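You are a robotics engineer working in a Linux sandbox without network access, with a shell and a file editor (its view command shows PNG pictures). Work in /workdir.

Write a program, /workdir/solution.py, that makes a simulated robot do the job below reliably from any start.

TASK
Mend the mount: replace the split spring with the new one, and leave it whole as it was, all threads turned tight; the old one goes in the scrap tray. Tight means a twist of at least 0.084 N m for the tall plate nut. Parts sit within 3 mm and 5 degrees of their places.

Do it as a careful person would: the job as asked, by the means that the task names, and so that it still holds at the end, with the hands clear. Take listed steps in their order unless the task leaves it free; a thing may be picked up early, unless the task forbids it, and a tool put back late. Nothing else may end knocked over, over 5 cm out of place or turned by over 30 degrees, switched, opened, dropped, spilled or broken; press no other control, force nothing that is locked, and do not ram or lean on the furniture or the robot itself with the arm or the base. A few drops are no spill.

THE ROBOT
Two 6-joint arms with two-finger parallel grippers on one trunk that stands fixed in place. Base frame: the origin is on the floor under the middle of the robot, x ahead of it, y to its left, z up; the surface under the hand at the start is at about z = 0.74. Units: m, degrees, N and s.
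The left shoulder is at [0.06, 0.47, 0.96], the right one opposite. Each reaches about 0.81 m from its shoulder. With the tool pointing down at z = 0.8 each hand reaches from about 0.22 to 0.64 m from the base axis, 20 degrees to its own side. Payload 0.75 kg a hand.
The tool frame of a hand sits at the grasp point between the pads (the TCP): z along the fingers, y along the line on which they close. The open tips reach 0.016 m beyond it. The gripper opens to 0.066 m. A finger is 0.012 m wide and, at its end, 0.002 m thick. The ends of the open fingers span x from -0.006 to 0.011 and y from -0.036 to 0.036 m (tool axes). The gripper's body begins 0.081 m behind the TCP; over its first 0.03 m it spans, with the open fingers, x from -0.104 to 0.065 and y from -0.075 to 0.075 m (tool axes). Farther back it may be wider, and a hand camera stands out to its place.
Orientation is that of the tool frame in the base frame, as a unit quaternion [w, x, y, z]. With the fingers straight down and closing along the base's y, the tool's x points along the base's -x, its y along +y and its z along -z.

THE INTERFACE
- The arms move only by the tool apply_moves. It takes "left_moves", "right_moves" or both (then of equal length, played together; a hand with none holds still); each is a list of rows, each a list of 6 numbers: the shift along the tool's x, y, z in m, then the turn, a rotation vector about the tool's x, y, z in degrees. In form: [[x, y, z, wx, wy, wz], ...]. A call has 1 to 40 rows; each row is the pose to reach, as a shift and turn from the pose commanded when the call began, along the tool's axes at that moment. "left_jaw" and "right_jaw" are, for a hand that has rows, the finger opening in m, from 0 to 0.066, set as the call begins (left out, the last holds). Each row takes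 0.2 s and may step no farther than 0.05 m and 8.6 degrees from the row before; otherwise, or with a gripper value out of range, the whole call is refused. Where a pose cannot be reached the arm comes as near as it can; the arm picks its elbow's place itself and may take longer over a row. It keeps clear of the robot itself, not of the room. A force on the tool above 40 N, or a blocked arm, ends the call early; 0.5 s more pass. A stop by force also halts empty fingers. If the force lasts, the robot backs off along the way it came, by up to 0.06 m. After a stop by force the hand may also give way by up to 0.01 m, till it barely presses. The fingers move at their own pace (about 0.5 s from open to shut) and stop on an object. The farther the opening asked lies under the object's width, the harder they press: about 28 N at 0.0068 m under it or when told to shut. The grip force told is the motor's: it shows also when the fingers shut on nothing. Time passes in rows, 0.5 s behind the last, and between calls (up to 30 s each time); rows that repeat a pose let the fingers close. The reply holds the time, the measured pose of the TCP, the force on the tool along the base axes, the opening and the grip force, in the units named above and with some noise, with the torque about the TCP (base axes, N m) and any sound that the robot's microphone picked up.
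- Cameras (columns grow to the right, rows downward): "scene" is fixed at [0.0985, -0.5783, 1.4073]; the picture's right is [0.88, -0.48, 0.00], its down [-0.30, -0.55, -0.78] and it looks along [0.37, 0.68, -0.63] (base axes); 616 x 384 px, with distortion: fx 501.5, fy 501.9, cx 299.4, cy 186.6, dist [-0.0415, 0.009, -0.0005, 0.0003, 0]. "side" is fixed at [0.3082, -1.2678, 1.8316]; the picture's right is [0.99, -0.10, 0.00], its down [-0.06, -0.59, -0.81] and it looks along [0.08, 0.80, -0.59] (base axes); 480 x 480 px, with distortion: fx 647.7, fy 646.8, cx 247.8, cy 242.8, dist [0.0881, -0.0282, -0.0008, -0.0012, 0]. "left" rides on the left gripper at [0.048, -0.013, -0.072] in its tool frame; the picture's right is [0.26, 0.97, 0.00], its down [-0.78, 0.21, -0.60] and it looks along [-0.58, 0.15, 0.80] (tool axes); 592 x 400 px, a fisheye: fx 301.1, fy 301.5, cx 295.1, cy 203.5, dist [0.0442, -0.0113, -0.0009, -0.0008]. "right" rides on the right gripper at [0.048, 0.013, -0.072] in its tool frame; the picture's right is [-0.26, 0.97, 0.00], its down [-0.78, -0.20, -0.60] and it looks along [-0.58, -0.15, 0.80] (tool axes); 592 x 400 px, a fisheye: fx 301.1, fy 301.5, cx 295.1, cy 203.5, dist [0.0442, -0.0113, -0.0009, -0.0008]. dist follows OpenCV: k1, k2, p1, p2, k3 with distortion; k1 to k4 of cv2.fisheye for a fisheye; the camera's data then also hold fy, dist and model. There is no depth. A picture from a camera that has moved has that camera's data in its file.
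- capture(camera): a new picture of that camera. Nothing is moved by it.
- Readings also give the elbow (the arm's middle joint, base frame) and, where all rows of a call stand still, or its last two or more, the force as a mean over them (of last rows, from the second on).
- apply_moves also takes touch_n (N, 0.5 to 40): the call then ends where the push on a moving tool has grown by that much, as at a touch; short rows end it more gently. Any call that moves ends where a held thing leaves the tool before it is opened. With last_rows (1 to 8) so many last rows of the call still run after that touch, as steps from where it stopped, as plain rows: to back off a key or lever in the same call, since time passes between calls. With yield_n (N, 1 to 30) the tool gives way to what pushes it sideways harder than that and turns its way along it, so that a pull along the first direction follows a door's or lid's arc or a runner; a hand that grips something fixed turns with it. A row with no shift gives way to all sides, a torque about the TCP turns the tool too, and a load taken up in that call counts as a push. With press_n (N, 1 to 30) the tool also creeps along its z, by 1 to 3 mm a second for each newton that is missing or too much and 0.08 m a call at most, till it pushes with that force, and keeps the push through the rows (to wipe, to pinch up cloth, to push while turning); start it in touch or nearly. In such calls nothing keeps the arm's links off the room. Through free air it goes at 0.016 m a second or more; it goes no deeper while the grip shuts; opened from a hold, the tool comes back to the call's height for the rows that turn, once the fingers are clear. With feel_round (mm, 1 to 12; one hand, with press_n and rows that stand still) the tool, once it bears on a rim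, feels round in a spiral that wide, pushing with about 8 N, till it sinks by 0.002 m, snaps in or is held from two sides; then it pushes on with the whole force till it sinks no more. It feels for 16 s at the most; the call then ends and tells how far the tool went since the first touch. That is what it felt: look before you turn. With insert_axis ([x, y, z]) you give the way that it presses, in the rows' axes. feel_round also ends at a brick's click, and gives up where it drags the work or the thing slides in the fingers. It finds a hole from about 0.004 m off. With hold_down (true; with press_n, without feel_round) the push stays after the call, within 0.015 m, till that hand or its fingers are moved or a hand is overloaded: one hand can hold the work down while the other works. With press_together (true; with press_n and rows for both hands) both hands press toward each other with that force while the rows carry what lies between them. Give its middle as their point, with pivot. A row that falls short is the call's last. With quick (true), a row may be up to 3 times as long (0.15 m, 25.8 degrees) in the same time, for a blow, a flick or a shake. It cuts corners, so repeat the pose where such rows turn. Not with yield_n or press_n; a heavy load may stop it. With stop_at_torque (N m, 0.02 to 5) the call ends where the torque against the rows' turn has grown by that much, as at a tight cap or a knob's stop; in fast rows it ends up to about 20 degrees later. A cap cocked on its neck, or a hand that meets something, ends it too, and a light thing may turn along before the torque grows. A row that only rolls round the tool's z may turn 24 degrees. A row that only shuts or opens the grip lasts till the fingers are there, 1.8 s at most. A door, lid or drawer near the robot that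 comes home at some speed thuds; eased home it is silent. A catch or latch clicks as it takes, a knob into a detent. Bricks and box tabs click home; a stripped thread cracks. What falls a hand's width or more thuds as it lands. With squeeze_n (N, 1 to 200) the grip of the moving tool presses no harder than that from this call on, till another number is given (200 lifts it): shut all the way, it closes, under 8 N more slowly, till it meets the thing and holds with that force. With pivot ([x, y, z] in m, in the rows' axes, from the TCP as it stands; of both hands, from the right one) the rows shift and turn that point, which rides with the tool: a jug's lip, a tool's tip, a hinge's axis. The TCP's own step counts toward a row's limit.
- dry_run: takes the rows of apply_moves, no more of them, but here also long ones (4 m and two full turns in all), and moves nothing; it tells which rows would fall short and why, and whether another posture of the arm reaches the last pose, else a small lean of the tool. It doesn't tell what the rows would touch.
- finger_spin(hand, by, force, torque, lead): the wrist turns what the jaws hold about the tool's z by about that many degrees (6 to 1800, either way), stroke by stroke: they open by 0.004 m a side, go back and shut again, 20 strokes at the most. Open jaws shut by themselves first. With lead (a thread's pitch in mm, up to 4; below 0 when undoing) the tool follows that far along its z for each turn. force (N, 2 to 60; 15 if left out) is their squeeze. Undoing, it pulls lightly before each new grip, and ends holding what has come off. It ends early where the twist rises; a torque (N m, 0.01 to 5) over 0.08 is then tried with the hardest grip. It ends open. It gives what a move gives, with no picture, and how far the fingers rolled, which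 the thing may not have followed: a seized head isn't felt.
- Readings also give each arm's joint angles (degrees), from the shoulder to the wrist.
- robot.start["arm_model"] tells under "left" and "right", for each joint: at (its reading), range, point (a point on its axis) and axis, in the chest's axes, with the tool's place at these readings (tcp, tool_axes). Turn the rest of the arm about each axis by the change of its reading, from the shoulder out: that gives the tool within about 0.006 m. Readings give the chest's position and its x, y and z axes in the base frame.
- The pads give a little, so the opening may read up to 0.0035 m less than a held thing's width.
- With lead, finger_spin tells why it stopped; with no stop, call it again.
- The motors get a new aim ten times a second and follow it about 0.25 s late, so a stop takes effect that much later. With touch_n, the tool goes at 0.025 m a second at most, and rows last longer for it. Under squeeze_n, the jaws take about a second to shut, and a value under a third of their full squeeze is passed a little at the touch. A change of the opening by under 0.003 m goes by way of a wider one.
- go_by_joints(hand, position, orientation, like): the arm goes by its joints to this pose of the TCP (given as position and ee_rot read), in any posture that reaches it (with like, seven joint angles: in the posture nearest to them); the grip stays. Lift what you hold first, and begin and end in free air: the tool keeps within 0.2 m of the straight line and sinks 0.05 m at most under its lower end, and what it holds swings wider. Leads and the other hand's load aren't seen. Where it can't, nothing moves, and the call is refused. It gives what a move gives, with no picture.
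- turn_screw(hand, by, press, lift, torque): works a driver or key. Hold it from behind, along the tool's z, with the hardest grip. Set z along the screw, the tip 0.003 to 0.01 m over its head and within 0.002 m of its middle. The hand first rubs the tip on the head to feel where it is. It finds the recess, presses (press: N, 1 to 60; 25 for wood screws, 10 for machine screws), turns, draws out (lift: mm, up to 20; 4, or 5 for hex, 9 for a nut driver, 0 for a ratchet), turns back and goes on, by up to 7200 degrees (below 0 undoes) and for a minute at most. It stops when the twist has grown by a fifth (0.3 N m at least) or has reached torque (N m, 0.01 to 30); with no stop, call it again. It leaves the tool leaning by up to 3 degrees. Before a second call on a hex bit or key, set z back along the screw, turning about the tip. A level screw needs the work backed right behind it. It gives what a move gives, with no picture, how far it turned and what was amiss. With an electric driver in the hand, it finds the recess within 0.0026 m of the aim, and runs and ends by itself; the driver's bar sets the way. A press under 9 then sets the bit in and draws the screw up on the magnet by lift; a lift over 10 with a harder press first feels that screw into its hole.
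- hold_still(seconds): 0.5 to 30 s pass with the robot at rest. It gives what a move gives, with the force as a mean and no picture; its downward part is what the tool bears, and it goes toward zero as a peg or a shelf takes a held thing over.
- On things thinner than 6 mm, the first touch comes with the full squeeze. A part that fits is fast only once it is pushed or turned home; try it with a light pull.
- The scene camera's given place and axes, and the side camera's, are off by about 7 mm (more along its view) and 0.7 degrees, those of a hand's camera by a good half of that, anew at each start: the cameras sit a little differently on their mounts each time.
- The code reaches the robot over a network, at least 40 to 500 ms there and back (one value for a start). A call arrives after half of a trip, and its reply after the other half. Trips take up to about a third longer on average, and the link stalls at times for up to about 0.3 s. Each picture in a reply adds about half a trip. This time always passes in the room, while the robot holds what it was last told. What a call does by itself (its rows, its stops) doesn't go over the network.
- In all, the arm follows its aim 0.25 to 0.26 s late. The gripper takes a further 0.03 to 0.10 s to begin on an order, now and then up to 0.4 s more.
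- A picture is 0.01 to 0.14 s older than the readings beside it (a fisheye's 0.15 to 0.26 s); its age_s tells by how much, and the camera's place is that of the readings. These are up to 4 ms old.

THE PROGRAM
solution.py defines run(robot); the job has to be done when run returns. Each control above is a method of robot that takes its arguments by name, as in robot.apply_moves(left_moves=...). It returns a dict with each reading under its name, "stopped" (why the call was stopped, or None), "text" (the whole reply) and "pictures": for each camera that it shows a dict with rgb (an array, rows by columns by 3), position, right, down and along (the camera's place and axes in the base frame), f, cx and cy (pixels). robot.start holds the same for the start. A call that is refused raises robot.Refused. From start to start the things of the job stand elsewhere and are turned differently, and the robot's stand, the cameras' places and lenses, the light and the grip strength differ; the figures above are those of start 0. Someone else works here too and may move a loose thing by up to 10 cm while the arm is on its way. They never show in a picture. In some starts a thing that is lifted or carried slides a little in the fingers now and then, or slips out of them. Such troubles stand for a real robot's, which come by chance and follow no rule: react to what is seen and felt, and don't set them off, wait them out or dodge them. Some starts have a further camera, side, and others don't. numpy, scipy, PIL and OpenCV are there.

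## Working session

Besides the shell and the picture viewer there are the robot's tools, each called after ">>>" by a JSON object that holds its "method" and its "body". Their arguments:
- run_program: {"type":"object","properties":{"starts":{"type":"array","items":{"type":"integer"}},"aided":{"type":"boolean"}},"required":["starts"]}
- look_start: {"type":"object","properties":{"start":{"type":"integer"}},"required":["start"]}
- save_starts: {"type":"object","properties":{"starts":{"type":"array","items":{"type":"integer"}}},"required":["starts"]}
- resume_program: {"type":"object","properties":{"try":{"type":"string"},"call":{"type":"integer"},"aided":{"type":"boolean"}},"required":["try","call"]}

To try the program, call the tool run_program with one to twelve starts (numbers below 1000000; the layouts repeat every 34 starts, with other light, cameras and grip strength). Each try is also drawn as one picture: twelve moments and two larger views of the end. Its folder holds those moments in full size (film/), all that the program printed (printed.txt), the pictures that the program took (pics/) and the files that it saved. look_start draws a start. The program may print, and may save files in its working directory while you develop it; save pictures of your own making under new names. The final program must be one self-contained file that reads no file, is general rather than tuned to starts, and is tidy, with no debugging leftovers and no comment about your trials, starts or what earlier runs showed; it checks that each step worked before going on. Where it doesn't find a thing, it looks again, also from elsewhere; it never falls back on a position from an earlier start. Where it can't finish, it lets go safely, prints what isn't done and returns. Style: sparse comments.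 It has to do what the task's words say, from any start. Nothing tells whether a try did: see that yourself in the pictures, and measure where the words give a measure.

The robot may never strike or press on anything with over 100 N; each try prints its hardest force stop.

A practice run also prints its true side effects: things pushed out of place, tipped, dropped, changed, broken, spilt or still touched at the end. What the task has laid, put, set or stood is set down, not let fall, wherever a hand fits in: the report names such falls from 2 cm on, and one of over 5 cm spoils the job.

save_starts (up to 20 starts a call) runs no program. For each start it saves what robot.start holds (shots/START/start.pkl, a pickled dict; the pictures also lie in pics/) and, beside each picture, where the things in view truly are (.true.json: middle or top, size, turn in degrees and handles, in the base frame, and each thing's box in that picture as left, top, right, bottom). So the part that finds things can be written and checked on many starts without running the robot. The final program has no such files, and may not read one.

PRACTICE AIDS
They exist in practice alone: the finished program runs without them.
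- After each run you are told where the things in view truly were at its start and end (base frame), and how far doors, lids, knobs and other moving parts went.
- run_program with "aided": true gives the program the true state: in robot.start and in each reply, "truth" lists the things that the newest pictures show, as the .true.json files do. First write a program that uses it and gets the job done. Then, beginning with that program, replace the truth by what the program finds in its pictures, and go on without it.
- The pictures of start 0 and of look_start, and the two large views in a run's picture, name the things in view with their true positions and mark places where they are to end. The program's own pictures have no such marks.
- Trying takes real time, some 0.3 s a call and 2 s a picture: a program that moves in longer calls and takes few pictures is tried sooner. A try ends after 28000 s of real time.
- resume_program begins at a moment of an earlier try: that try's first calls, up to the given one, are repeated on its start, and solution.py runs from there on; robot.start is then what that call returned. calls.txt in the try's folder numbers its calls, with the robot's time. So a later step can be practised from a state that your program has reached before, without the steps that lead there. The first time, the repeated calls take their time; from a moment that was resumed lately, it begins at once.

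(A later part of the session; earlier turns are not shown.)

```bash
cd /workdir && wc -l src/*.py && cat src/e_job.py
```

```text
   86 src/a_geometry.py
  121 src/b_model.py
  277 src/c_vision.py
  236 src/d_arm.py
  703 src/e_job.py
 1423 total
# ---------------------------------------------------------------- the job

# How far a part may lie from where it is expected, along and about its own axes.
ON_STUD = [1e-3, 1e-3, 0.7, 1e-3, 1e-3, 10]
ON_STUDS = [0.7, 0.7, 0.1, 1e-3, 1e-3, 1]
LOOSE = [3, 3, 1e-3, 1e-3, 1e-3, 6]
PROPPED = [3, 3, 2, 3, 3, 6]
NUT_IN_HAND = [2, 0.3, 1e-3, 1e-3, 1e-3, 0.5]
SHEET_IN_HAND = [3, 0.4, 1.5, 0.5, 3, 0.7]

REACH = 576.0                  # the stretch up to which an arm moves finely
CRUISE = 118.0                 # the height of the TCP on its way
SEAT = RAIL_TOP + 2 * SHEET    # where a tight nut stands
THREAD = 2160.0                # the turn from a tight nut to a free one
PART_WAY = 1500.0              # the turn assumed for a nut that is found high on its stud
ROLL_END = 166.0
TIGHT_LAG = 2.0                # the wrist trails its command by this much at about 0.25 N m
TIGHT_TWIST = 0.2              # N m as read: the 0.084 asked for, with room for friction and noise
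LEVELS = (0.0, REST_TOP, TABLE, TRAY_FLOOR, BASE_TOP, RAIL_TOP, RAIL_TOP + SHEET, SEAT, STUD_TOP)


def good(score, least, share=0.4):
    return score[0] >= least and score[0] >= share * score[1]


def nut_height(turned):
    """Where a nut stands that is turned so far from tight."""
    return SEAT + PITCH * np.clip(turned, 0, THREAD) / 360


def grasp(body, turn, lean=0.0):
    """The tool's pose in the frame of a body that it grips. A lean lifts the camera's side."""
    tips, middle = dict(nut=(4, 1), plate=(0.5, 3)).get(body.name, (-1.5, 3))
    return flat(0, 0, tips, turn) @ pose(rotation=rot((0, lean, 0)) @ DOWN) @ pose((-middle, 0, -TIP))


def clearance(body):
    return min(66.0, body.size[1] + 10)


class Job:
    def __init__(self, robot):
        self.robot = robot
        self.compass = Compass()
        self.left, self.right = self.arms = Arm(robot, 'left', self.compass), Arm(robot, 'right', self.compass)
        self.board, self.mount = make_board(), make_mount()
        self.old = make_sheet('split spring', 'steel', 123, 58, flat(0, 0, RAIL_TOP, 90))
        self.new = make_sheet('new spring', 'black', 123, 58, flat(95, -240, REST_TOP, 90))
        self.tray = make_tray(flat(-25, 250, 0))
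        self.plates = [make_sheet('plate', 'steel', 58, 24, flat(0, y, RAIL_TOP + SHEET)) for y in (-46, 46)]
        self.nuts = [make_nut(flat(x, y, SEAT)) for x, y in STUDS]
        self.parts = {self.new: LOOSE, self.tray: LOOSE, self.old: ON_STUDS,
                      **dict.fromkeys(self.plates, ON_STUDS), **dict.fromkeys(self.nuts, ON_STUD)}

    @property
    def bodies(self):
        return [self.board, self.mount, *self.parts]

    def other(self, arm):
        return self.left if arm is self.right else self.right

    def ground(self, points, without):
        """The height of whatever lies at these points."""
        height = np.full(len(points), TABLE)
        for body in self.bodies:
            if body not in (without, self.left.held, self.right.held):
                local = carry(inv(body.pose), points)
                height = np.max([height] + [body.pose[2, 3] + prism.top_over(local) for prism in body.prisms], 0)
        return height

    def resting(self, body, place):
        """The pose over that place in which a sheet lies as low as the things under it let it."""
        points = body.footprint((-1, -1))
        slopes = np.mgrid[-0.7:0.7:29j, -0.7:0.7:15j].reshape(2, -1).T
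        heights = (self.ground(carry(place, points), body) - slopes @ points[:, :2].T).max(1)
        best = (heights + norm(slopes)).argmin()
        along, across = np.degrees(np.arctan(slopes[best]))
        return at_height(place, heights[best]) @ pose(rotation=rot((across, -along, 0)))

    def slack(self, body):
        return PROPPED if self.parts[body] is LOOSE and body.pose[2, 2] < 0.999 else self.parts[body]

    # ---- looking

    def find_mount(self, arm, view):
        """Look for the mount anywhere within reach. Returns the tool's pose in the world, or None."""
        if arm.held:
            view.place(view.tool, arm)
            view.hide(arm.held)
        view.tool, fits = arm.reading, []
        for place in islice(view.likely_places(self.mount, view.patches('wood'), (400, 0), 250, 750.0), 3):
            for turn in (0, 180):
                view.tool = inv(place @ flat(0, 0, 0, turn)) @ arm.reading
                fixed = [self.mount] + [b for b in self.parts if self.parts[b] in (ON_STUD, ON_STUDS)]
                score = view.fit([self.board] + fixed, dict.fromkeys(fixed), [40, 40, 40, 8, 8, 8], None,
                                 (16, 14, 10, 6, 4, 3, 3))
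                if good(score[self.mount], 150, 0.58):
                    fits.append((score[self.mount][0], view.tool))
        return max(fits, key=lambda f: f[0])[1] if fits else None

    def survey(self, arm):
        """Look for the mount from several places high over the table."""
        for x, y in ((330, 90), (280, 40), (330, 160), (380, 60)):
            self.make_way(arm)
            arm.move(arm.to_world(pose((x, np.copysign(y, arm.points[1, 1]), 980), DOWN)))
            tool = self.find_mount(arm, arm.view())
            if tool is not None:
                return tool
        raise Trouble('the mount was not found')

    def get_bearings(self):
        """Tie both arms to the mount; they must agree on where it stands."""
        unsure = []
        for arm in self.arms:
            picture = self.robot.start['pictures'][arm.side]
            arm.eye = find_eye(picture, arm.side)
            tool = self.find_mount(arm, View(picture, arm.reading, arm.eye, arm.opening))
            if tool is None:
                unsure.append(arm)
            else:
                arm.seen_at(tool)
            arm.resync()
        for _ in range(3):
            for arm in unsure:
                arm.seen_at(self.survey(arm))
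            if norm(gap(*(arm.to_reading(np.eye(4)) for arm in self.arms))) < 70:
                return
            unsure, self.compass.pairs = self.arms, []
        raise Trouble('the two hands see the mount in different places')

    def mount_moved(self, back):
        """Carry what has stayed behind into the mount's new frame."""
        for body in [self.board] + [b for b in self.parts if self.parts[b] is LOOSE]:
            body.pose = back @ body.pose
        for gauge in (self.compass, *self.arms):
            gauge.shift_world(back)

    def relocate(self, arm):
        """Find the mount anew."""
        tool = self.survey(arm)
        back = levelled(tool, 0) @ inv(levelled(arm.tool, 0))
        if norm(gap(arm.tool, tool) * [1, 1, 0, 0, 0, 3]) > 25:
            self.mount_moved(back)
        arm.seen_at(tool)

    def look(self, arm, subject=None):
        """Take a picture, and correct the arm's pose and that of the parts in view.

        Returns the view and the bodies that showed where they were expected.
        """
        view, best, least = arm.view(), arm.tool, 40
        view.place(best, arm)
        for shift in (np.zeros(3), view.sweep(self.bodies, self.mount, 30)):
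            view.place(pose(-shift) @ arm.tool, arm)
            score = view.fit(self.bodies, {self.mount: None}, [5, 5, 5, 1.5, 1.5, 2], arm.held, (14, 8, 5, 3))[self.mount]
            if good(score, least, 0.3):
                best, least = view.tool, 1.15 * score[0] + 15
        view.place(best, arm)
        before = {b: b.pose for b in self.parts if b is not arm.held and norm(b.pose[:2, 3] - arm.tool[:2, 3]) < 130}
        if subject in before and self.parts[subject] is LOOSE:
            subject.pose = pose(view.sweep(self.bodies, subject, min(30, subject.size[0]))) @ subject.pose
        slack = {self.mount: None, **{b: self.slack(b) for b in before}}
        score = view.fit(self.bodies, slack, [5, 5, 3, 1.5, 1.5, 1.5], arm.held)
        seen = [b for b in before if good(score[b], 15)]
        if good(score[self.mount], 60):
            seen.append(self.mount)
            arm.seen_at(view.tool)
        elif subject in seen and score[subject][0] >= 40 and self.parts[subject] is LOOSE:
            # A loose part tells the hand's height and lean, but not where on the board both are.
            back = pose((arm.tool - view.tool)[:3, 3] * [1, 1, 0])
            seen, subject.pose = [subject], back @ subject.pose
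            arm.seen_at(back @ view.tool, False)
        else:
            seen = []
        for body in before:
            if body not in seen:
                body.pose = before[body]
        view.place(arm.tool, arm)
        if arm.held and self.check_grip(arm, view):
            seen.append(arm.held)
        return view, seen

    def check_grip(self, arm, view):
        """Find how the held part lies in the fingers: it may have slid along them, or tipped."""
        body, fits = arm.held, []
        if body.name == 'nut':
            rounds, reaches = [[(0, 0, 0)], [(x, 0, 0) for x in (-3, 3, -6, 6)]], (7, 5, 3)
        else:
            along, reaches = np.array([0, -2, 2, -1, 1, -3, 3]) * body.size[0] / 16, (14, 7, 4, 3)
            rounds = [product(along, [0], [0]), product(along[:3], (0, -5, -10), range(-27, 28, 9))]
        for starts in rounds:
            for x, z, tilt in starts:
                body.pose = view.tool @ nudged(arm.grip @ flat(x, 0, 0), (0, 0, z, 0, tilt, 0))
                score = view.fit(self.bodies, {body: self.parts[body]}, reaches=reaches)[body]
                if good(score, 6):
                    merit = score[0] - 0.3 * score[1] - abs(x) / 3 - abs(z) - abs(tilt) / 2
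                    fits.append((merit, good(score, 25, 0.65), inv(view.tool) @ body.pose))
            _, sure, grip = max(fits, key=lambda f: f[0], default=(0, False, arm.grip))
            if sure:
                break
        arm.grip, body.pose = grip, view.tool @ grip
        return bool(fits)

    def borne(self, body, place):
        """Whether a part could lie flat at that place."""
        points = body.footprint((-2, -2))
        below = self.ground(carry(place, points), body) - place[2, 3]
        rests = points[abs(below) < 3]
        return len(rests) and norm(rests.mean(0)) < body.size[1] / 5 and (below > 3).mean() < 0.2

    def prop_up(self, view, body, patches, place):
        """The resting pose near that place in which a sheet best covers the patches of a picture."""
        gain = patches[0] - patches[1] / 2
        for step in (12, 12, 8, 5, 3, 2):
            trials = [place @ flat(x, y, 0, turn) for x, y, turn in product((0, -step, step), repeat=3)]
            place = max(trials, key=lambda p: (gain * view.silhouette(body, self.resting(body, p))).sum())
        return self.resting(body, place)

    def identify(self, view, body, radius):
        """Look in a picture for a part that lies on anything within that distance of its last place."""
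        def try_out(place, least, share):
            body.pose = place @ flat(0, 0, 0, body.period * round(wrap(yaw_of(before) - yaw_of(place)) / body.period))
            score = view.fit(self.bodies, {body: np.multiply(self.slack(body), 2.5)})[body]
            if good(score, least, share):
                fits.append((score[0] ** 2 / score[1], body.pose))

        before, fits = body.pose, []
        levels = (0.0,) if body is self.tray else LEVELS
        for level in levels:
            if self.borne(body, levelled(before, level)):
                try_out(levelled(before, level), 15, 0.4)
        view.balance(self.bodies)
        for other in self.parts:
            if other is not body and (other.stuff == body.stuff or other in (arm.held for arm in self.arms)):
                view.hide(other)
        patches = view.patches(body.stuff, [b for b in self.bodies if b is not body and body is not self.tray])
        for level in levels:
            places = list(view.likely_places(body, patches, before[:2, 3], radius, level))
            likely = [place for place in places if self.borne(body, place)][:6]
            if body.size[2] == SHEET and level in (0, BASE_TOP, RAIL_TOP):
                likely += [self.prop_up(view, body, patches, place) for place in places[:2]]
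            for place in likely:
                try_out(place, 35 if body.name == 'nut' else 60, 0.55)
        body.pose = max(fits, key=lambda f: f[0])[1] if fits else before
        return bool(fits)

    def search(self, body):
        """Look for a part from several sides with a free hand, near its last place first."""
        place = flat(*body.pose[:2, 3], 0)
        arm = min((a for a in self.arms if not a.held), key=lambda a: a.stretch(place @ grasp(body, 0)))
        way = place[:2, 3] - arm.shoulder
        for back, swing, height, radius in ((50, 0, 160, 140), (70, 50, 170, 140), (70, -50, 170, 140),
                                            (100, 0, 260, 450), (60, 70, 260, 450), (60, -70, 260, 450)):
            over = place @ flat(0, 0, height, np.degrees(np.arctan2(way[1], way[0])) + swing) @ pose((-back, 0, 0), DOWN)
            over[0, 3] = max(over[0, 3], -170)
            while arm.stretch(over) > REACH:
                over[:2, 3] += 0.02 * (arm.shoulder - over[:2, 3])
            self.make_way(arm)
            arm.move(over, jaw=66)
            if self.identify(self.look(arm)[0], body, radius):
                return
        raise Trouble(f'the {body.name} was not found')

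    def spot(self, arm, body):
        """See to it that a part's place is known. False if the arm had to go and search."""
        view, seen = self.look(arm, body)
        if self.parts[body] is not LOOSE:
            if self.mount in seen:
                return True
            self.relocate(arm)
        elif body in seen or self.identify(view, body, 130):
            return True
        else:
            self.search(body)
        return False

    # ---- moving

    def rise(self, arm):
        if arm.tool[2, 3] < CRUISE - 12:
            arm.move(at_height(arm.tool, CRUISE), pace=15)

    def rest(self, arm):
        home = arm.to_world(pose((260, np.copysign(270, arm.points[1, 1]), 1010), DOWN))
        if norm(arm.tool[:3, 3] - home[:3, 3]) > 40:
            self.rise(arm)
            arm.move(home)

    def make_way(self, arm):
        self.rest(self.other(arm))
        self.rise(arm)

    def travel(self, arm, target, **options):
        """Go to the cruising height over the target."""
        self.make_way(arm)
        arm.move(at_height(target, CRUISE), **options)

    def crowded(self, body, place):
        """Whether anything stands where open fingers need room round a body at that place."""
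        funnel = carry(place, np.vstack([body.footprint((6 + 0.2 * h, 12 + 0.4 * h)) + UP * h for h in (1, 9, 15, 26)]))
        return (self.ground(funnel, body) > funnel[:, 2]).any()

    def effort(self, arm, body, place, hold):
        """How awkward a grasp is: far out, at the end of the wrist's roll, facing away from the mount, or cramped."""
< truncated lines 312-400 >
...Trouble(f'the {arm.held.name} is stuck')

    def set_down(self, arm, place):
        body = arm.held
        place = self.placing(arm, body, place, inv(arm.grip))[1]
        self.travel(arm, place @ inv(arm.grip))
        self.look(arm)
        arm.move(raised(place @ inv(arm.grip), 15), pace=15)
        self.look(arm)
        if not arm.touch_down(raised(place @ inv(arm.grip), 2), 22):
            raise Trouble(f'the {body.name} met nothing to lie on')
        self.let_go(arm, LOOSE, place[2, 3])
        self.spot(arm, body)

    def parking(self, arm, body, near):
        """The free place on the board within the arm's reach that is nearest to that point."""
        others = [b for b in self.nuts + self.plates if b is not body and self.parts[b] is LOOSE]
        places = [self.board.pose @ flat(x, y, 0, yaw) for x in range(-140, 171, 5) for y in range(-330, 331, 10)
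                  for yaw in ((0,) if body.name == 'nut' else (90, 0))]
        for place in sorted(places, key=lambda p: norm(p[:2, 3] - near)):
            if (arm.stretch(place @ grasp(body, 0)) < REACH
                    and all(norm(place[:2, 3] - b.pose[:2, 3]) > (body.size[0] + b.size[0]) / 2 + 20 for b in others)
                    and self.ground(carry(place, body.footprint((2, 2))), body).min() > -1
                    and not self.crowded(body, place)):
                return place
        raise Trouble(f'there is no room for the {body.name}')

    def fetch(self, body, goal):
        """Lift a part with an arm that can take it to the goal, by way of the board's front if need be."""
        for _ in range(3):
            arm = self.pick(body, goal)
            self.lift(arm)
            hold = inv(arm.grip)
            there = self.placing(arm, body, goal, hold)[1] @ hold
            if arm.stretch(there) < REACH + 20 and (body.name == 'nut' or abs(arm.roll_for(there)) < ROLL_END):
                return arm
            self.set_down(arm, self.parking(arm, body, (-110, np.clip(arm.tool[1, 3], -60, 60))))
        raise Trouble(f'the {body.name} cannot be brought to its place')

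    def put_aside(self, body):
        arm = min(self.arms, key=lambda a: a.stretch(body.pose @ grasp(body, 0)))
        near = (-110, np.copysign(30 if body.name == 'nut' else 140, arm.points[1, 1]))
        arm = self.unscrew(body) if self.parts[body] is ON_STUD else self.pick(body, self.parking(arm, body, near), [arm])
        self.lift(arm)
        self.set_down(arm, self.parking(arm, body, near))

    def scrap(self, spring):
        inside = flat(0, 0, TRAY_FLOOR, 90)
        arm = self.fetch(spring, self.tray.pose @ inside)
        for _ in range(4):
            expected = self.tray.pose
            self.travel(arm, expected @ inside @ inv(arm.grip))
            if self.spot(arm, self.tray) and norm(gap(expected, self.tray.pose)) < 15:
                break
        self.set_down(arm, self.tray.pose @ inside)
        if norm(spring.pose[:2, 3] - self.tray.pose[:2, 3]) > 45 or spring.pose[2, 3] > TRAY_FLOOR + 1:
            raise Dropped('the split spring has missed the tray')

    def slide_mount(self, spring, shift):
        """Slide the whole mount by its spring, with the arm that works most in line; lifting eases the friction."""
        place = spring.pose
        arm = max(self.arms, key=lambda a: abs(shift[:2] @ a.shoulder) / norm(a.shoulder))
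        self.pick(spring, pose(shift) @ place, [arm])
        arm.held, start = None, arm.tool
        for _ in range(4):
            arm.move(raised(pose(shift) @ start, 9 if shift[0] > 0 else 4), pace=2)
            if norm(arm.tool[:2, 3] - start[:2, 3] - shift[:2]) < 5:
                break
        arm.relax()
        back = levelled(start @ arm.grip, 0) @ inv(levelled(arm.tool @ arm.grip, 0))
        arm.held = spring
        self.let_go(arm, ON_STUDS, RAIL_TOP)
        spring.pose = place
        self.mount_moved(back)
        self.spot(arm, spring)

    def draw_near(self):
        """Slide the mount, if need be, till an upright hand reaches every nut with ease."""
        def stretch(shift):
            return max(min(arm.stretch(pose(shift) @ nut.pose @ grasp(nut, 0)) for arm in self.arms) for nut in self.nuts)

        for _ in range(2):
            if stretch(np.zeros(3)) > REACH + 12:
                shifts = np.mgrid[-42:1:3, -42:43:3, 0:1].reshape(3, -1).T.astype(float)
                self.slide_mount(self.old, min(shifts, key=lambda s: norm(s) + 5 * max(0, stretch(s) - REACH)))

    def slide_back(self):
        for _ in range(2):
            if norm(self.board.pose[:2, 3]) > 12:
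                self.slide_mount(self.new, self.board.pose[:3, 3])

    # ---- nuts

    def round_nut(self, nut, roll):
        """Bring the open fingers round a nut on its stud, with the wrist rolled about that far."""
        for _ in range(4):
            arm = min(self.arms, key=lambda a: a.stretch(nut.pose @ grasp(nut, 0)))
            hold = min((grasp(nut, a) for a in range(0, 360, 60)), key=lambda h: abs(arm.roll_for(nut.pose @ h) - roll))
            if self.reach_for(arm, nut, hold):
                return arm
        raise Trouble('a nut was not seen on its stud')

    def regrip(self, arm, nut, angle, turned):
        """Open, roll by a whole number of flats and centre on the nut, which is turned so far from tight."""
        def roll_cost(target):
            turn = yaw_of(inv(arm.tool) @ target)
            return abs(turn) + 100 * (abs(arm.q[5] + turn) > ROLL_LIMIT)

        room = max(0.0, ROLL_END - np.sign(angle) * arm.command[5])
        arm.roll(np.sign(angle) * min(abs(angle), room // 60 * 60), jaw=clearance(nut))
        nut.pose = flat(*nut.pose[:2, 3], nut_height(turned), yaw_of(arm.tool))
        self.look(arm)
        arm.settle(min((nut.pose @ grasp(nut, a) for a in (120, 180, 240)), key=roll_cost), 1.7, 2, 4)

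    def stroke(self, arm, angle):
        """Grip the nut and turn it. Returns how far it went."""
        before = arm.q[5]
        arm.roll(angle, jaw=0)
        return abs(arm.q[5] - before) if arm.opening > 10 else 0.0

    def comes_away(self, arm):
        """Pull lightly at what the fingers hold."""
        command, taken, start = arm.command, arm.taken, arm.tool
        for _ in range(4):
            arm.move(at_height(start, arm.tool[2, 3] + 4))
            if arm.bearing < -10.5:
                break
            if arm.tool[2, 3] > start[2, 3] + 3.5:
                return True
        arm.send([command])
        arm.taken = taken
        return False

    def unscrew(self, nut):
        """Turn a nut off its stud. Returns the arm, which holds it."""
        turned = PART_WAY if nut.pose[2, 3] > SEAT + 4 else 0.0
        arm = self.round_nut(nut, 135)
        self.regrip(arm, nut, 0, turned)
        turned += self.stroke(arm, -ROLL_END - arm.command[5])
        for _ in range(16):
            flats = round((THREAD + 150 - turned) / 60)
            self.regrip(arm, nut, 60 * ((flats - 1) % 5 + 1) if flats > 2 else 240, turned)
            went = self.stroke(arm, -ROLL_END - arm.command[5])
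            turned += went
            if went and turned > THREAD - 60:
                nut.pose = flat(*nut.pose[:2, 3], nut_height(turned), yaw_of(arm.tool))
                self.take_over(arm, nut)
                if self.comes_away(arm):
                    return arm
                arm.held, self.parts[nut] = None, ON_STUD
        raise Trouble('a nut did not come off')

    def start_nut(self, nut, stud):
        """Set a nut on its stud and turn it till the thread has taken. Returns the arm."""
        for _ in range(4):
            arm = self.fetch(nut, flat(*stud, STUD_TOP))
            self.travel(arm, flat(*stud, STUD_TOP, yaw_of(arm.tool @ arm.grip)) @ inv(arm.grip))
            for _ in range(3):
                arm.roll(-ROLL_END - arm.command[5])
                top = flat(*stud, STUD_TOP, yaw_of(arm.tool @ arm.grip))
                if not self.present(arm, top) or abs(arm.grip[0, 3]) > 3.5:
                    break
                if arm.touch_down(raised(top @ inv(arm.grip), -1), 3):
                    self.look(arm)
                    if norm(nut.pose[:2, 3] - stud) < 2:
                        arm.roll(2 * ROLL_END, pace=15)
                        if not self.comes_away(arm):
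                            arm.held, self.parts[nut], nut.pose = None, ON_STUD, top
                            return arm
                arm.move(raised(arm.tool, 12), pace=4)
            self.rise(arm)
            self.set_down(arm, self.parking(arm, nut, (-110, stud[1])))
        raise Trouble('a nut did not take')

    def tighten(self, arm):
        """Turn on by small steps till the wrist trails or the nut prises the fingers apart. False if the stroke ends first."""
        snug = arm.opening
        while arm.command[5] < ROLL_END - 3 and 10 < snug < 13.3:
            lag, snug = arm.command[5] - arm.q[5], min(snug, arm.opening)
            if (lag > TIGHT_LAG and arm.twist > TIGHT_TWIST) or arm.opening > snug + 0.7:
                return True
            arm.roll(min(np.clip(11 * (TIGHT_LAG + 0.25 - lag), 3, 14), ROLL_END - arm.command[5]))
        return False

    def screw_on(self, nut, stud):
        """Run a nut down till it stalls on the plate; a stall without a clear twist must be felt twice."""
        if self.parts[nut] is ON_STUD:
            arm, turned = self.round_nut(nut, -135), PART_WAY
        else:
            arm, turned = self.start_nut(nut, stud), THREAD - 2 * ROLL_END
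        stalls = 0
        for _ in range(16):
            self.regrip(arm, nut, -300, turned)
            turned -= self.stroke(arm, np.clip(turned - 25, 0, ROLL_END - arm.command[5]))
            if turned < 60 and self.tighten(arm):
                stalls += 1
                if stalls > 1 or arm.twist > TIGHT_TWIST:
                    self.regrip(arm, nut, 0, 0)
                    if nut.pose[2, 3] < SEAT + 1:
                        nut.pose = at_height(nut.pose, SEAT)
                        arm.move(raised(arm.tool, 25), pace=8)
                        return
        raise Trouble('a nut did not seat')

    # ---- onto the studs

    def present(self, arm, top):
        """Hold a part just over the place where it meets the studs. False if it does not show in the hand."""
        for _ in range(3):
            arm.move(raised(top @ inv(arm.grip), 14), pace=6)
            if self.mount in self.look(arm)[1]:
                break
            self.relocate(arm)
            self.travel(arm, top @ inv(arm.grip))
        arm.move(raised(top @ inv(arm.grip), 5), pace=6)
        _, seen = self.look(arm)
        arm.settle(raised(top @ inv(arm.grip), 5), 0.6, 3)
        return arm.held in seen

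    def ease_over(self, arm, top):
        """Lower a sheet onto the studs, and shift it till they enter its holes."""
        if arm.touch_down(raised(top @ inv(arm.grip), -1), 4):
            self.look(arm)
            for _ in range(4):
                if (arm.tool @ arm.grip)[2, 3] > STUD_TOP - 4:
                    arm.move(at_height(top @ inv(arm.grip), arm.tool[2, 3] - (arm.bearing < 6)), pace=2)
        return (arm.tool @ arm.grip)[2, 3] < STUD_TOP - 4

    def put_on(self, body, seat):
        top = at_height(seat, STUD_TOP)
        for _ in range(3):
            arm = self.fetch(body, seat)
            self.travel(arm, top @ inv(arm.grip))
            self.look(arm)
            for _ in range(5):
                if self.present(arm, top) and self.ease_over(arm, top):
                    arm.touch_down(at_height(seat @ inv(arm.grip), arm.tool[2, 3] - 3), 30)
                    self.look(arm)
                    if body.pose[2, 3] < seat[2, 3] + 4 and norm(gap(body.pose, seat)[3:]) < 6:
                        self.let_go(arm, ON_STUDS, seat[2, 3])
                        body.pose = seat
                        return
            self.lift(arm)
            self.set_down(arm, self.parking(arm, body, (-110, seat[1, 3])))
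        raise Trouble(f'the {body.name} did not go over the studs')

    # ---- the whole

    def persist(self, step, body, *details):
        """Do a step with a part, and take the part up again whenever it slips away."""
        for _ in range(5):
            try:
                return step(body, *details)
            except Dropped as trouble:
                print(trouble)
                for arm in self.arms:
                    if arm.held:
                        body.pose, arm.held = levelled(arm.tool @ arm.grip, 0), None
                    self.rise(arm)
                self.parts[body] = LOOSE
                self.search(body)
                stud = min(STUDS, key=lambda s: norm(body.pose[:2, 3] - s))
                if body.name == 'nut' and norm(body.pose[:2, 3] - stud) < 3:
                    self.parts[body], body.pose = ON_STUD, flat(*stud, nut_height(PART_WAY), yaw_of(body.pose))
        raise Trouble(f'the {body.name} keeps slipping away')

    def steps(self):
        steps = [('finding the mount', self.get_bearings), ('bringing it within reach', self.draw_near)]
        steps += [(f'taking off a {body.name}', self.persist, self.put_aside, body) for body in self.nuts + self.plates]
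        steps += [('scrapping the split spring', self.persist, self.scrap, self.old),
                  ('fitting the new spring', self.persist, self.put_on, self.new, self.old.pose)]
        steps += [('fitting a plate', self.persist, self.put_on, plate, plate.pose) for plate in self.plates]
        steps += [('screwing on a nut', self.persist, self.screw_on, nut, stud) for nut, stud in zip(self.nuts, STUDS)]
        return steps + [('sliding the mount back', self.slide_back)]

    def withdraw(self):
        """Put down whatever is held, and take both hands clear."""
        def park(arm):
            if arm.held:
                self.lift(arm)
                self.set_down(arm, self.parking(arm, arm.held, arm.tool[:2, 3]))

        def lower(arm):
            if arm.held:
                underside = carry(arm.tool @ arm.grip, arm.held.footprint())
                arm.touch_down(raised(arm.tool, (self.ground(underside, arm.held) - underside[:, 2]).max()), 30)

        def release(arm):
            arm.held = None
            if arm.reply[arm.side + '_gripper_force'] > 5:
                arm.jaws(min(66, arm.opening + 12), 2)

        for action in (park, lower, release, self.rest):
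            for arm in self.arms:
                try:
                    action(arm)
                except (Trouble, self.robot.Refused) as trouble:
                    print(f'While withdrawing: {trouble}.')


def run(robot):
    job = Job(robot)
    steps = job.steps()
    try:
        while steps:
            _, step, *details = steps[0]
            step(*details)
            steps.pop(0)
    except (Trouble, robot.Refused) as trouble:
        print(f'Stopped: {trouble}. Not done: {"; ".join(step[0] for step in steps)}.')
    job.withdraw()
```

```bash
cd /workdir && sed -n 305,405p src/e_job.py
```

```text
        tool = place @ hold
        facing = tool[:2, 0] @ tool[:2, 3] / (norm(tool[:2, 3]) + 30)
        excess = max(0.0, arm.stretch(tool) - REACH)
        cramped = body.name == 'nut' and self.crowded(body, flat(*place[:3, 3], yaw_of(tool)))
        return 3 * excess - 3 * facing + (excess < 30 and 100 * (abs(arm.roll_for(tool)) > 150)) + 60 * cramped

    def placing(self, arm, body, place, hold):
        """The effort of putting the body there, and its pose; a nut may face any way."""
        places = [place @ flat(0, 0, 0, turn) for turn in range(0, 360, 60 if body.name == 'nut' else 360)]
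        return min(((self.effort(arm, body, p, hold), p) for p in places), key=lambda c: c[0])

    def plan(self, body, goal, arms):
        """The arm and the grasp with which the body is best taken to the goal."""
        def cost(arm, turn, lean):
            hold = grasp(body, turn, lean)
            return lean + self.effort(arm, body, body.pose, hold) + min(self.placing(arm, body, goal, hold)[0], 70)

        leans = (0,) if body.name == 'nut' else range(0, 31, 3)
        choices = [(arm, turn, lean) for arm in arms for turn in np.arange(0, 360, body.period) for lean in leans]
        arm, turn, lean = min(choices, key=lambda c: cost(*c))
        return arm, grasp(body, turn, lean)

    def reach_for(self, arm, body, hold):
        """Bring the open fingers round a part. Fails where it has moved."""
        def over(height):
            return body.pose @ flat(0, 0, height) @ hold

        def tips_over(tool):
            return carry(inv(body.pose) @ tool, (-2.5, 0, TIP))[2]

        expected = body.pose
        self.travel(arm, over(0), jaw=66)
        for height in (24, 13):
            if not self.spot(arm, body) or norm(gap(expected, body.pose)) > 25:
                return False
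            if height > 20:
                arm.move(over(height), pace=15, jaw=clearance(body))
        arm.move(over(13), pace=5)
        arm.settle(over(13), 1.8, 4)
        beside = carry(body.pose, [(0, side * (body.size[1] / 2 + 4), 0) for side in (-1, 1)])
        if self.parts[body] is ON_STUD or (self.ground(beside, body) < beside[:, 2] - 2).all():
            arm.move(over(0), pace=4)
            arm.settle(over(0), 1.5, 2)
            return True
        if not arm.touch_down(over(1.5 - tips_over(over(0)))) or abs(tips_over(arm.tool)) > 5:
            return False
        arm.seen_at(raised(arm.tool, -tips_over(arm.tool)), False)
        arm.relax(0.7)
        return True

    def take_over(self, arm, body):
        """Note a part as held; the fingers have drawn it into their middle."""
        grip = inv(arm.tool) @ body.pose
        across = min((rot(UP * a) @ [0, 1, 0] for a in np.arange(0, 360, body.period)), key=lambda v: -(grip[:3, :3] @ v)[1])
        turn = np.degrees(np.arctan2(-across[0], across[1])) if body.name == 'nut' else 0.0
        R = grip[:3, :3] @ rot(UP * turn)
        R = Rotation.align_vectors([[0, np.sign(R[1, 1]), 0]], [R[:, 1]])[0].as_matrix() @ R
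        arm.held, arm.grip = body, pose(grip[:3, 3] * [1, 0, 1], R)
        self.parts[body] = NUT_IN_HAND if body.name == 'nut' else SHEET_IN_HAND

    def let_go(self, arm, slack, level):
        body = arm.held
        arm.relax()
        body.pose = levelled(arm.tool @ arm.grip, level)
        arm.held, self.parts[body] = None, slack
        arm.jaws(clearance(body), 2)
        arm.move(raised(arm.tool, 30), pace=8)

    def pick(self, body, goal, arms=None):
        """Grip a part so that it can be taken to the goal. Returns the arm."""
        for _ in range(8):
            arm, hold = self.plan(body, goal, arms or self.arms)
            if self.reach_for(arm, body, hold):
                arm.jaws(0, 3)
                if -2.5 < arm.opening - body.size[1] < 0.2:
                    self.take_over(arm, body)
                    return arm
                arm.jaws(clearance(body), 2)
        raise Trouble(f'the {body.name} could not be gripped')

    def lift(self, arm):
        """Draw the held part straight up, easing it where it binds."""
        start = arm.tool
        for _ in range(12):
            height = arm.tool[2, 3] - start[2, 3]
            if height > 24:
                return self.rise(arm)
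            arm.move(raised(start, height + (-3 if arm.bearing < -13 else 10)), pace=4)
        raise Trouble(f'the {arm.held.name} is stuck')

    def set_down(self, arm, place):
        body = arm.held
        place = self.placing(arm, body, place, inv(arm.grip))[1]
        self.travel(arm, place @ inv(arm.grip))
        self.look(arm)
        arm.move(raised(place @ inv(arm.grip), 15), pace=15)
        self.look(arm)
        if not arm.touch_down(raised(place @ inv(arm.grip), 2), 22):
            raise Trouble(f'the {body.name} met nothing to lie on')
        self.let_go(arm, LOOSE, place[2, 3])
        self.spot(arm, body)
```

```bash
cd /workdir && cat src/a_geometry.py src/b_model.py
```

```text
"""Replace the split spring of the rocker mount.

Lengths are in mm and angles in degrees; poses are 4 x 4 matrices. The world frame is that
of the mount: origin on the board under the middle of the spring, y along the spring, z up.
"""
from itertools import islice, product

import cv2
import numpy as np
from scipy.spatial.transform import Rotation

UP = np.array([0.0, 0.0, 1.0])
DOWN = np.diag([-1.0, 1.0, -1.0])


class Trouble(Exception):
    """A step could not be done."""


class Dropped(Trouble):
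    """The part in hand has left the fingers."""


# ---------------------------------------------------------------- geometry

def rot(vector):
    return Rotation.from_rotvec(np.asarray(vector, float), degrees=True).as_matrix()


def rotvec(matrix):
    return Rotation.from_matrix(matrix).as_rotvec(degrees=True)


def pose(position=(0, 0, 0), rotation=np.eye(3)):
    T = np.eye(4)
    T[:3, :3], T[:3, 3] = rotation, position
    return T


def flat(x, y, z, yaw=0.0):
    return pose((x, y, z), rot(UP * yaw))


def inv(T):
    return pose(-T[:3, :3].T @ T[:3, 3], T[:3, :3].T)


def carry(T, points):
    return np.asarray(points, float) @ T[:3, :3].T + T[:3, 3]


def nudged(T, step):
    """T shifted by step[:3] and turned about its own origin by step[3:], in the outer axes."""
    step = np.asarray(step, float)
    return pose(T[:3, 3] + step[:3], rot(step[3:]) @ T[:3, :3])


def raised(T, height):
    return pose(T[:3, 3] + UP * height, T[:3, :3])


def at_height(T, z):
    return raised(T, z - T[2, 3])


def levelled(T, z):
    return flat(T[0, 3], T[1, 3], z, yaw_of(T))


def gap(A, B):
    """The step that nudges A onto B."""
    return np.r_[B[:3, 3] - A[:3, 3], rotvec(B[:3, :3] @ A[:3, :3].T)]


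def yaw_of(T):
    return np.degrees(np.arctan2(T[1, 0], T[0, 0]))


def wrap(angle, period=360.0):
    return (angle + period / 2) % period - period / 2


def norm(v):
    return np.linalg.norm(v, axis=-1)


# ---------------------------------------------------------------- what the things look like

COLOURS = dict(green=(112, 146, 122), wood=(186, 146, 98), rail=(88, 70, 68), steel=(135, 137, 140),
               brass=(140, 118, 45), black=(38, 38, 46), red=(190, 45, 35), bore=(58, 50, 16), hole=(56, 62, 58))
TABLE, TRAY_FLOOR, REST_TOP, BASE_TOP, RAIL_TOP, STUD_TOP = -11.0, 4.0, 9.0, 16.6, 46.0, 66.0
SHEET, NUT_HEIGHT, PITCH = 6.0, 11.0, 1.25
STUDS = [(x, y) for y in (-46.0, 46.0) for x in (-20.0, 20.0)]


def shades(rgb):
    """Brightness and two colour contrasts, on a log scale so that the light matters little."""
    r, g, b = np.moveaxis(np.log(np.asarray(rgb, np.float32) + 15), -1, 0)
    return np.stack([(r + g + b) * 0.117, (r - g) * 1.8, ((r + g) / 2 - b) * 1.1], -1)


def box(half_x, half_y, x=0.0, y=0.0):
    return np.array([[-1, -1], [1, -1], [1, 1], [-1, 1]]) * [half_x, half_y] + np.array([x, y], float)


def polygon(sides, radius, x=0.0, y=0.0):
    a = np.arange(sides) * 2 * np.pi / sides
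    return np.c_[np.cos(a), np.sin(a)] * radius + [x, y]


class Prism:
    """An upright convex prism, with points sampled along its (rounded) edges."""

    def __init__(self, stuff, outline, bottom, top, rounding=0.0, spacing=3.0):
        self.stuff, self.shade, self.rounding = stuff, shades(COLOURS[stuff]), rounding
        side = np.roll(outline, -1, 0) - outline
        out = np.c_[side[:, 1], -side[:, 0]] / norm(side)[:, None]
        self.faces = np.vstack([np.c_[out, np.zeros(len(out))], UP, -UP])
        self.offsets = np.r_[(out * outline).sum(1), top, -bottom]
        mitre = out + np.roll(out, 1, 0)
        corners = outline - rounding * mitre / (mitre * out).sum(1)[:, None]
        levels = (top - rounding, bottom) if top - bottom > 1 else (top,)
        edges = [(np.r_[a, z], np.r_[b, z]) for z in levels for a, b in zip(corners, np.roll(corners, -1, 0))]
        edges += [(np.r_[a, levels[0]], np.r_[a, levels[-1]]) for a in corners if len(corners) <= 6 and len(levels) > 1]
        points, tangents = [], []
        for a, b in edges:
            n = max(1, int(norm(b - a) / spacing))
            points.append(a + (b - a) * (np.arange(n)[:, None] + 0.5) / n)
            tangents.append(np.tile((b - a) / norm(b - a), (n, 1)))
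        self.points, self.tangents = np.vstack(points), np.vstack(tangents)

    def hit(self, origin, rays):
        """The distance along each ray to the prism; infinite where it misses."""
        slope = rays @ self.faces.T
        t = (self.offsets - self.faces @ origin) / np.where(abs(slope) < 1e-9, 1e-9, slope)
        enter, leave = np.where(slope < 0, t, 0).max(1), np.where(slope >= 0, t, np.inf).min(1)
        return np.where((enter < leave) & (enter > 0), enter, np.inf)

    def top_over(self, points):
        """The prism's height at these points; minus infinity beside it."""
        inside = (points @ self.faces[:-2].T < self.offsets[:-2]).all(-1)
        return np.where(inside, self.offsets[-2], -np.inf)


class Body:
    """A rigid thing. Its origin is the middle of its underside; a gripper closes along its y."""

    def __init__(self, name, prisms, place=np.eye(4), size=None, period=180.0):
        self.name, self.prisms, self.stuff, self.pose = name, prisms, prisms[0].stuff, place
        self.size, self.period = np.array(size, float), period

    def footprint(self, margins=(0, 0)):
        """A grid of points over its underside, widened by the margins."""
        x, y = np.meshgrid(*[np.linspace(-half, half, int(half / 3) + 2) for half in self.size[:2] / 2 + margins])
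        return np.c_[x.ravel(), y.ravel(), np.zeros(x.size)]


def make_mount():
    prisms = [Prism('wood', box(84.5, 109.3), 0, BASE_TOP),
              Prism('rail', box(79.8, 15.8, 0, -46), BASE_TOP, RAIL_TOP, 1.0),
              Prism('rail', box(61.8, 12.8, 0, 46), BASE_TOP, RAIL_TOP, 1.0),
              Prism('rail', box(17.7, 17, 0, 75), BASE_TOP, 36.4, 1.0)]
    prisms += [Prism('steel', polygon(6, 5.4, s * x, y), RAIL_TOP, RAIL_TOP + 4, 0, 2)
               for x, y in ((68, -46), (53, 46)) for s in (-1, 1)]
    prisms += [Prism('steel', polygon(12, 4, x, y), RAIL_TOP, STUD_TOP - 1) for x, y in STUDS]
    return Body('mount', prisms, size=(170, 220, BASE_TOP), period=360.0)


def make_board():
    prisms = [Prism('green', box(170, 370, 15, 0), TABLE, 0, 0, 1e3),
              Prism('steel', box(240, 450, 50, 0), TABLE - 20, TABLE, 0, 1e3)]
    prisms += [Prism('wood', box(3.5, 44.5, x, -240), 0, REST_TOP, 0, 1e3) for x in (-29, -1, 81, 109)]
    return Body('board', prisms)


def make_sheet(name, stuff, length, width, place):
    # The sides of bright steel mirror what is around them, so only its top has an outline.
    prisms = [Prism(stuff, box(length / 2, width / 2), SHEET - 0.1 if stuff == 'steel' else 0, SHEET, 0, 2.5)]
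    if name == 'plate':
        prisms += [Prism('hole', polygon(24, 4.9, x), SHEET, SHEET + 0.05) for x in (-20, 20)]
    return Body(name, prisms, place, (length, width, SHEET))


def make_nut(place):
    prisms = [Prism('brass', polygon(6, 7.5), 0, NUT_HEIGHT, 0.3, 1.2),
              Prism('bore', polygon(20, 4.2), NUT_HEIGHT, NUT_HEIGHT + 0.05)]
    return Body('nut', prisms, place, (15, 13, NUT_HEIGHT), 60.0)


def make_tray(place):
    prisms = [Prism('red', box(70, 80), 0, TRAY_FLOOR, 0, 1e3)]
    for s in (-1, 1):
        prisms += [Prism('red', wall, 6, 28, 1) for wall in (box(3, 82, 72 * s, 0), box(72, 3, 0, 82 * s))]
    return Body('tray', prisms, place, (150, 170, 28))


# A finger in the tool frame, with y counted outward from its pad: convex pieces and sharp edges.
FINGER_PIECES = [
    [(-2.5, 0, 16.3), (8.6, 0, 16.3), (8.6, 2.4, 16.3), (-2.5, 2.4, 16.3),
     (19.5, 0, -39), (19.5, 25, -39), (-22, 5, -39), (-22, 25, -39)],
    [(19.5, 0, -39), (23, 20, -41), (23, 120, -41), (-40, 10, -70), (-40, 120, -70), (-20, 5, -36), (-20, 120, -36),
     (24, 0, -62), (26, 120, -62)]]
FINGER_EDGES = [((8.85, 3.15, 14), (14.61, 14.8, -14), 24), ((-2.07, 0.35, 14), (-17.99, 4.74, -30), 30),
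                ((4.5, 0.22, 16.24), (-2.5, 0.22, 15.94), 10)]
TIP = 16.1
```

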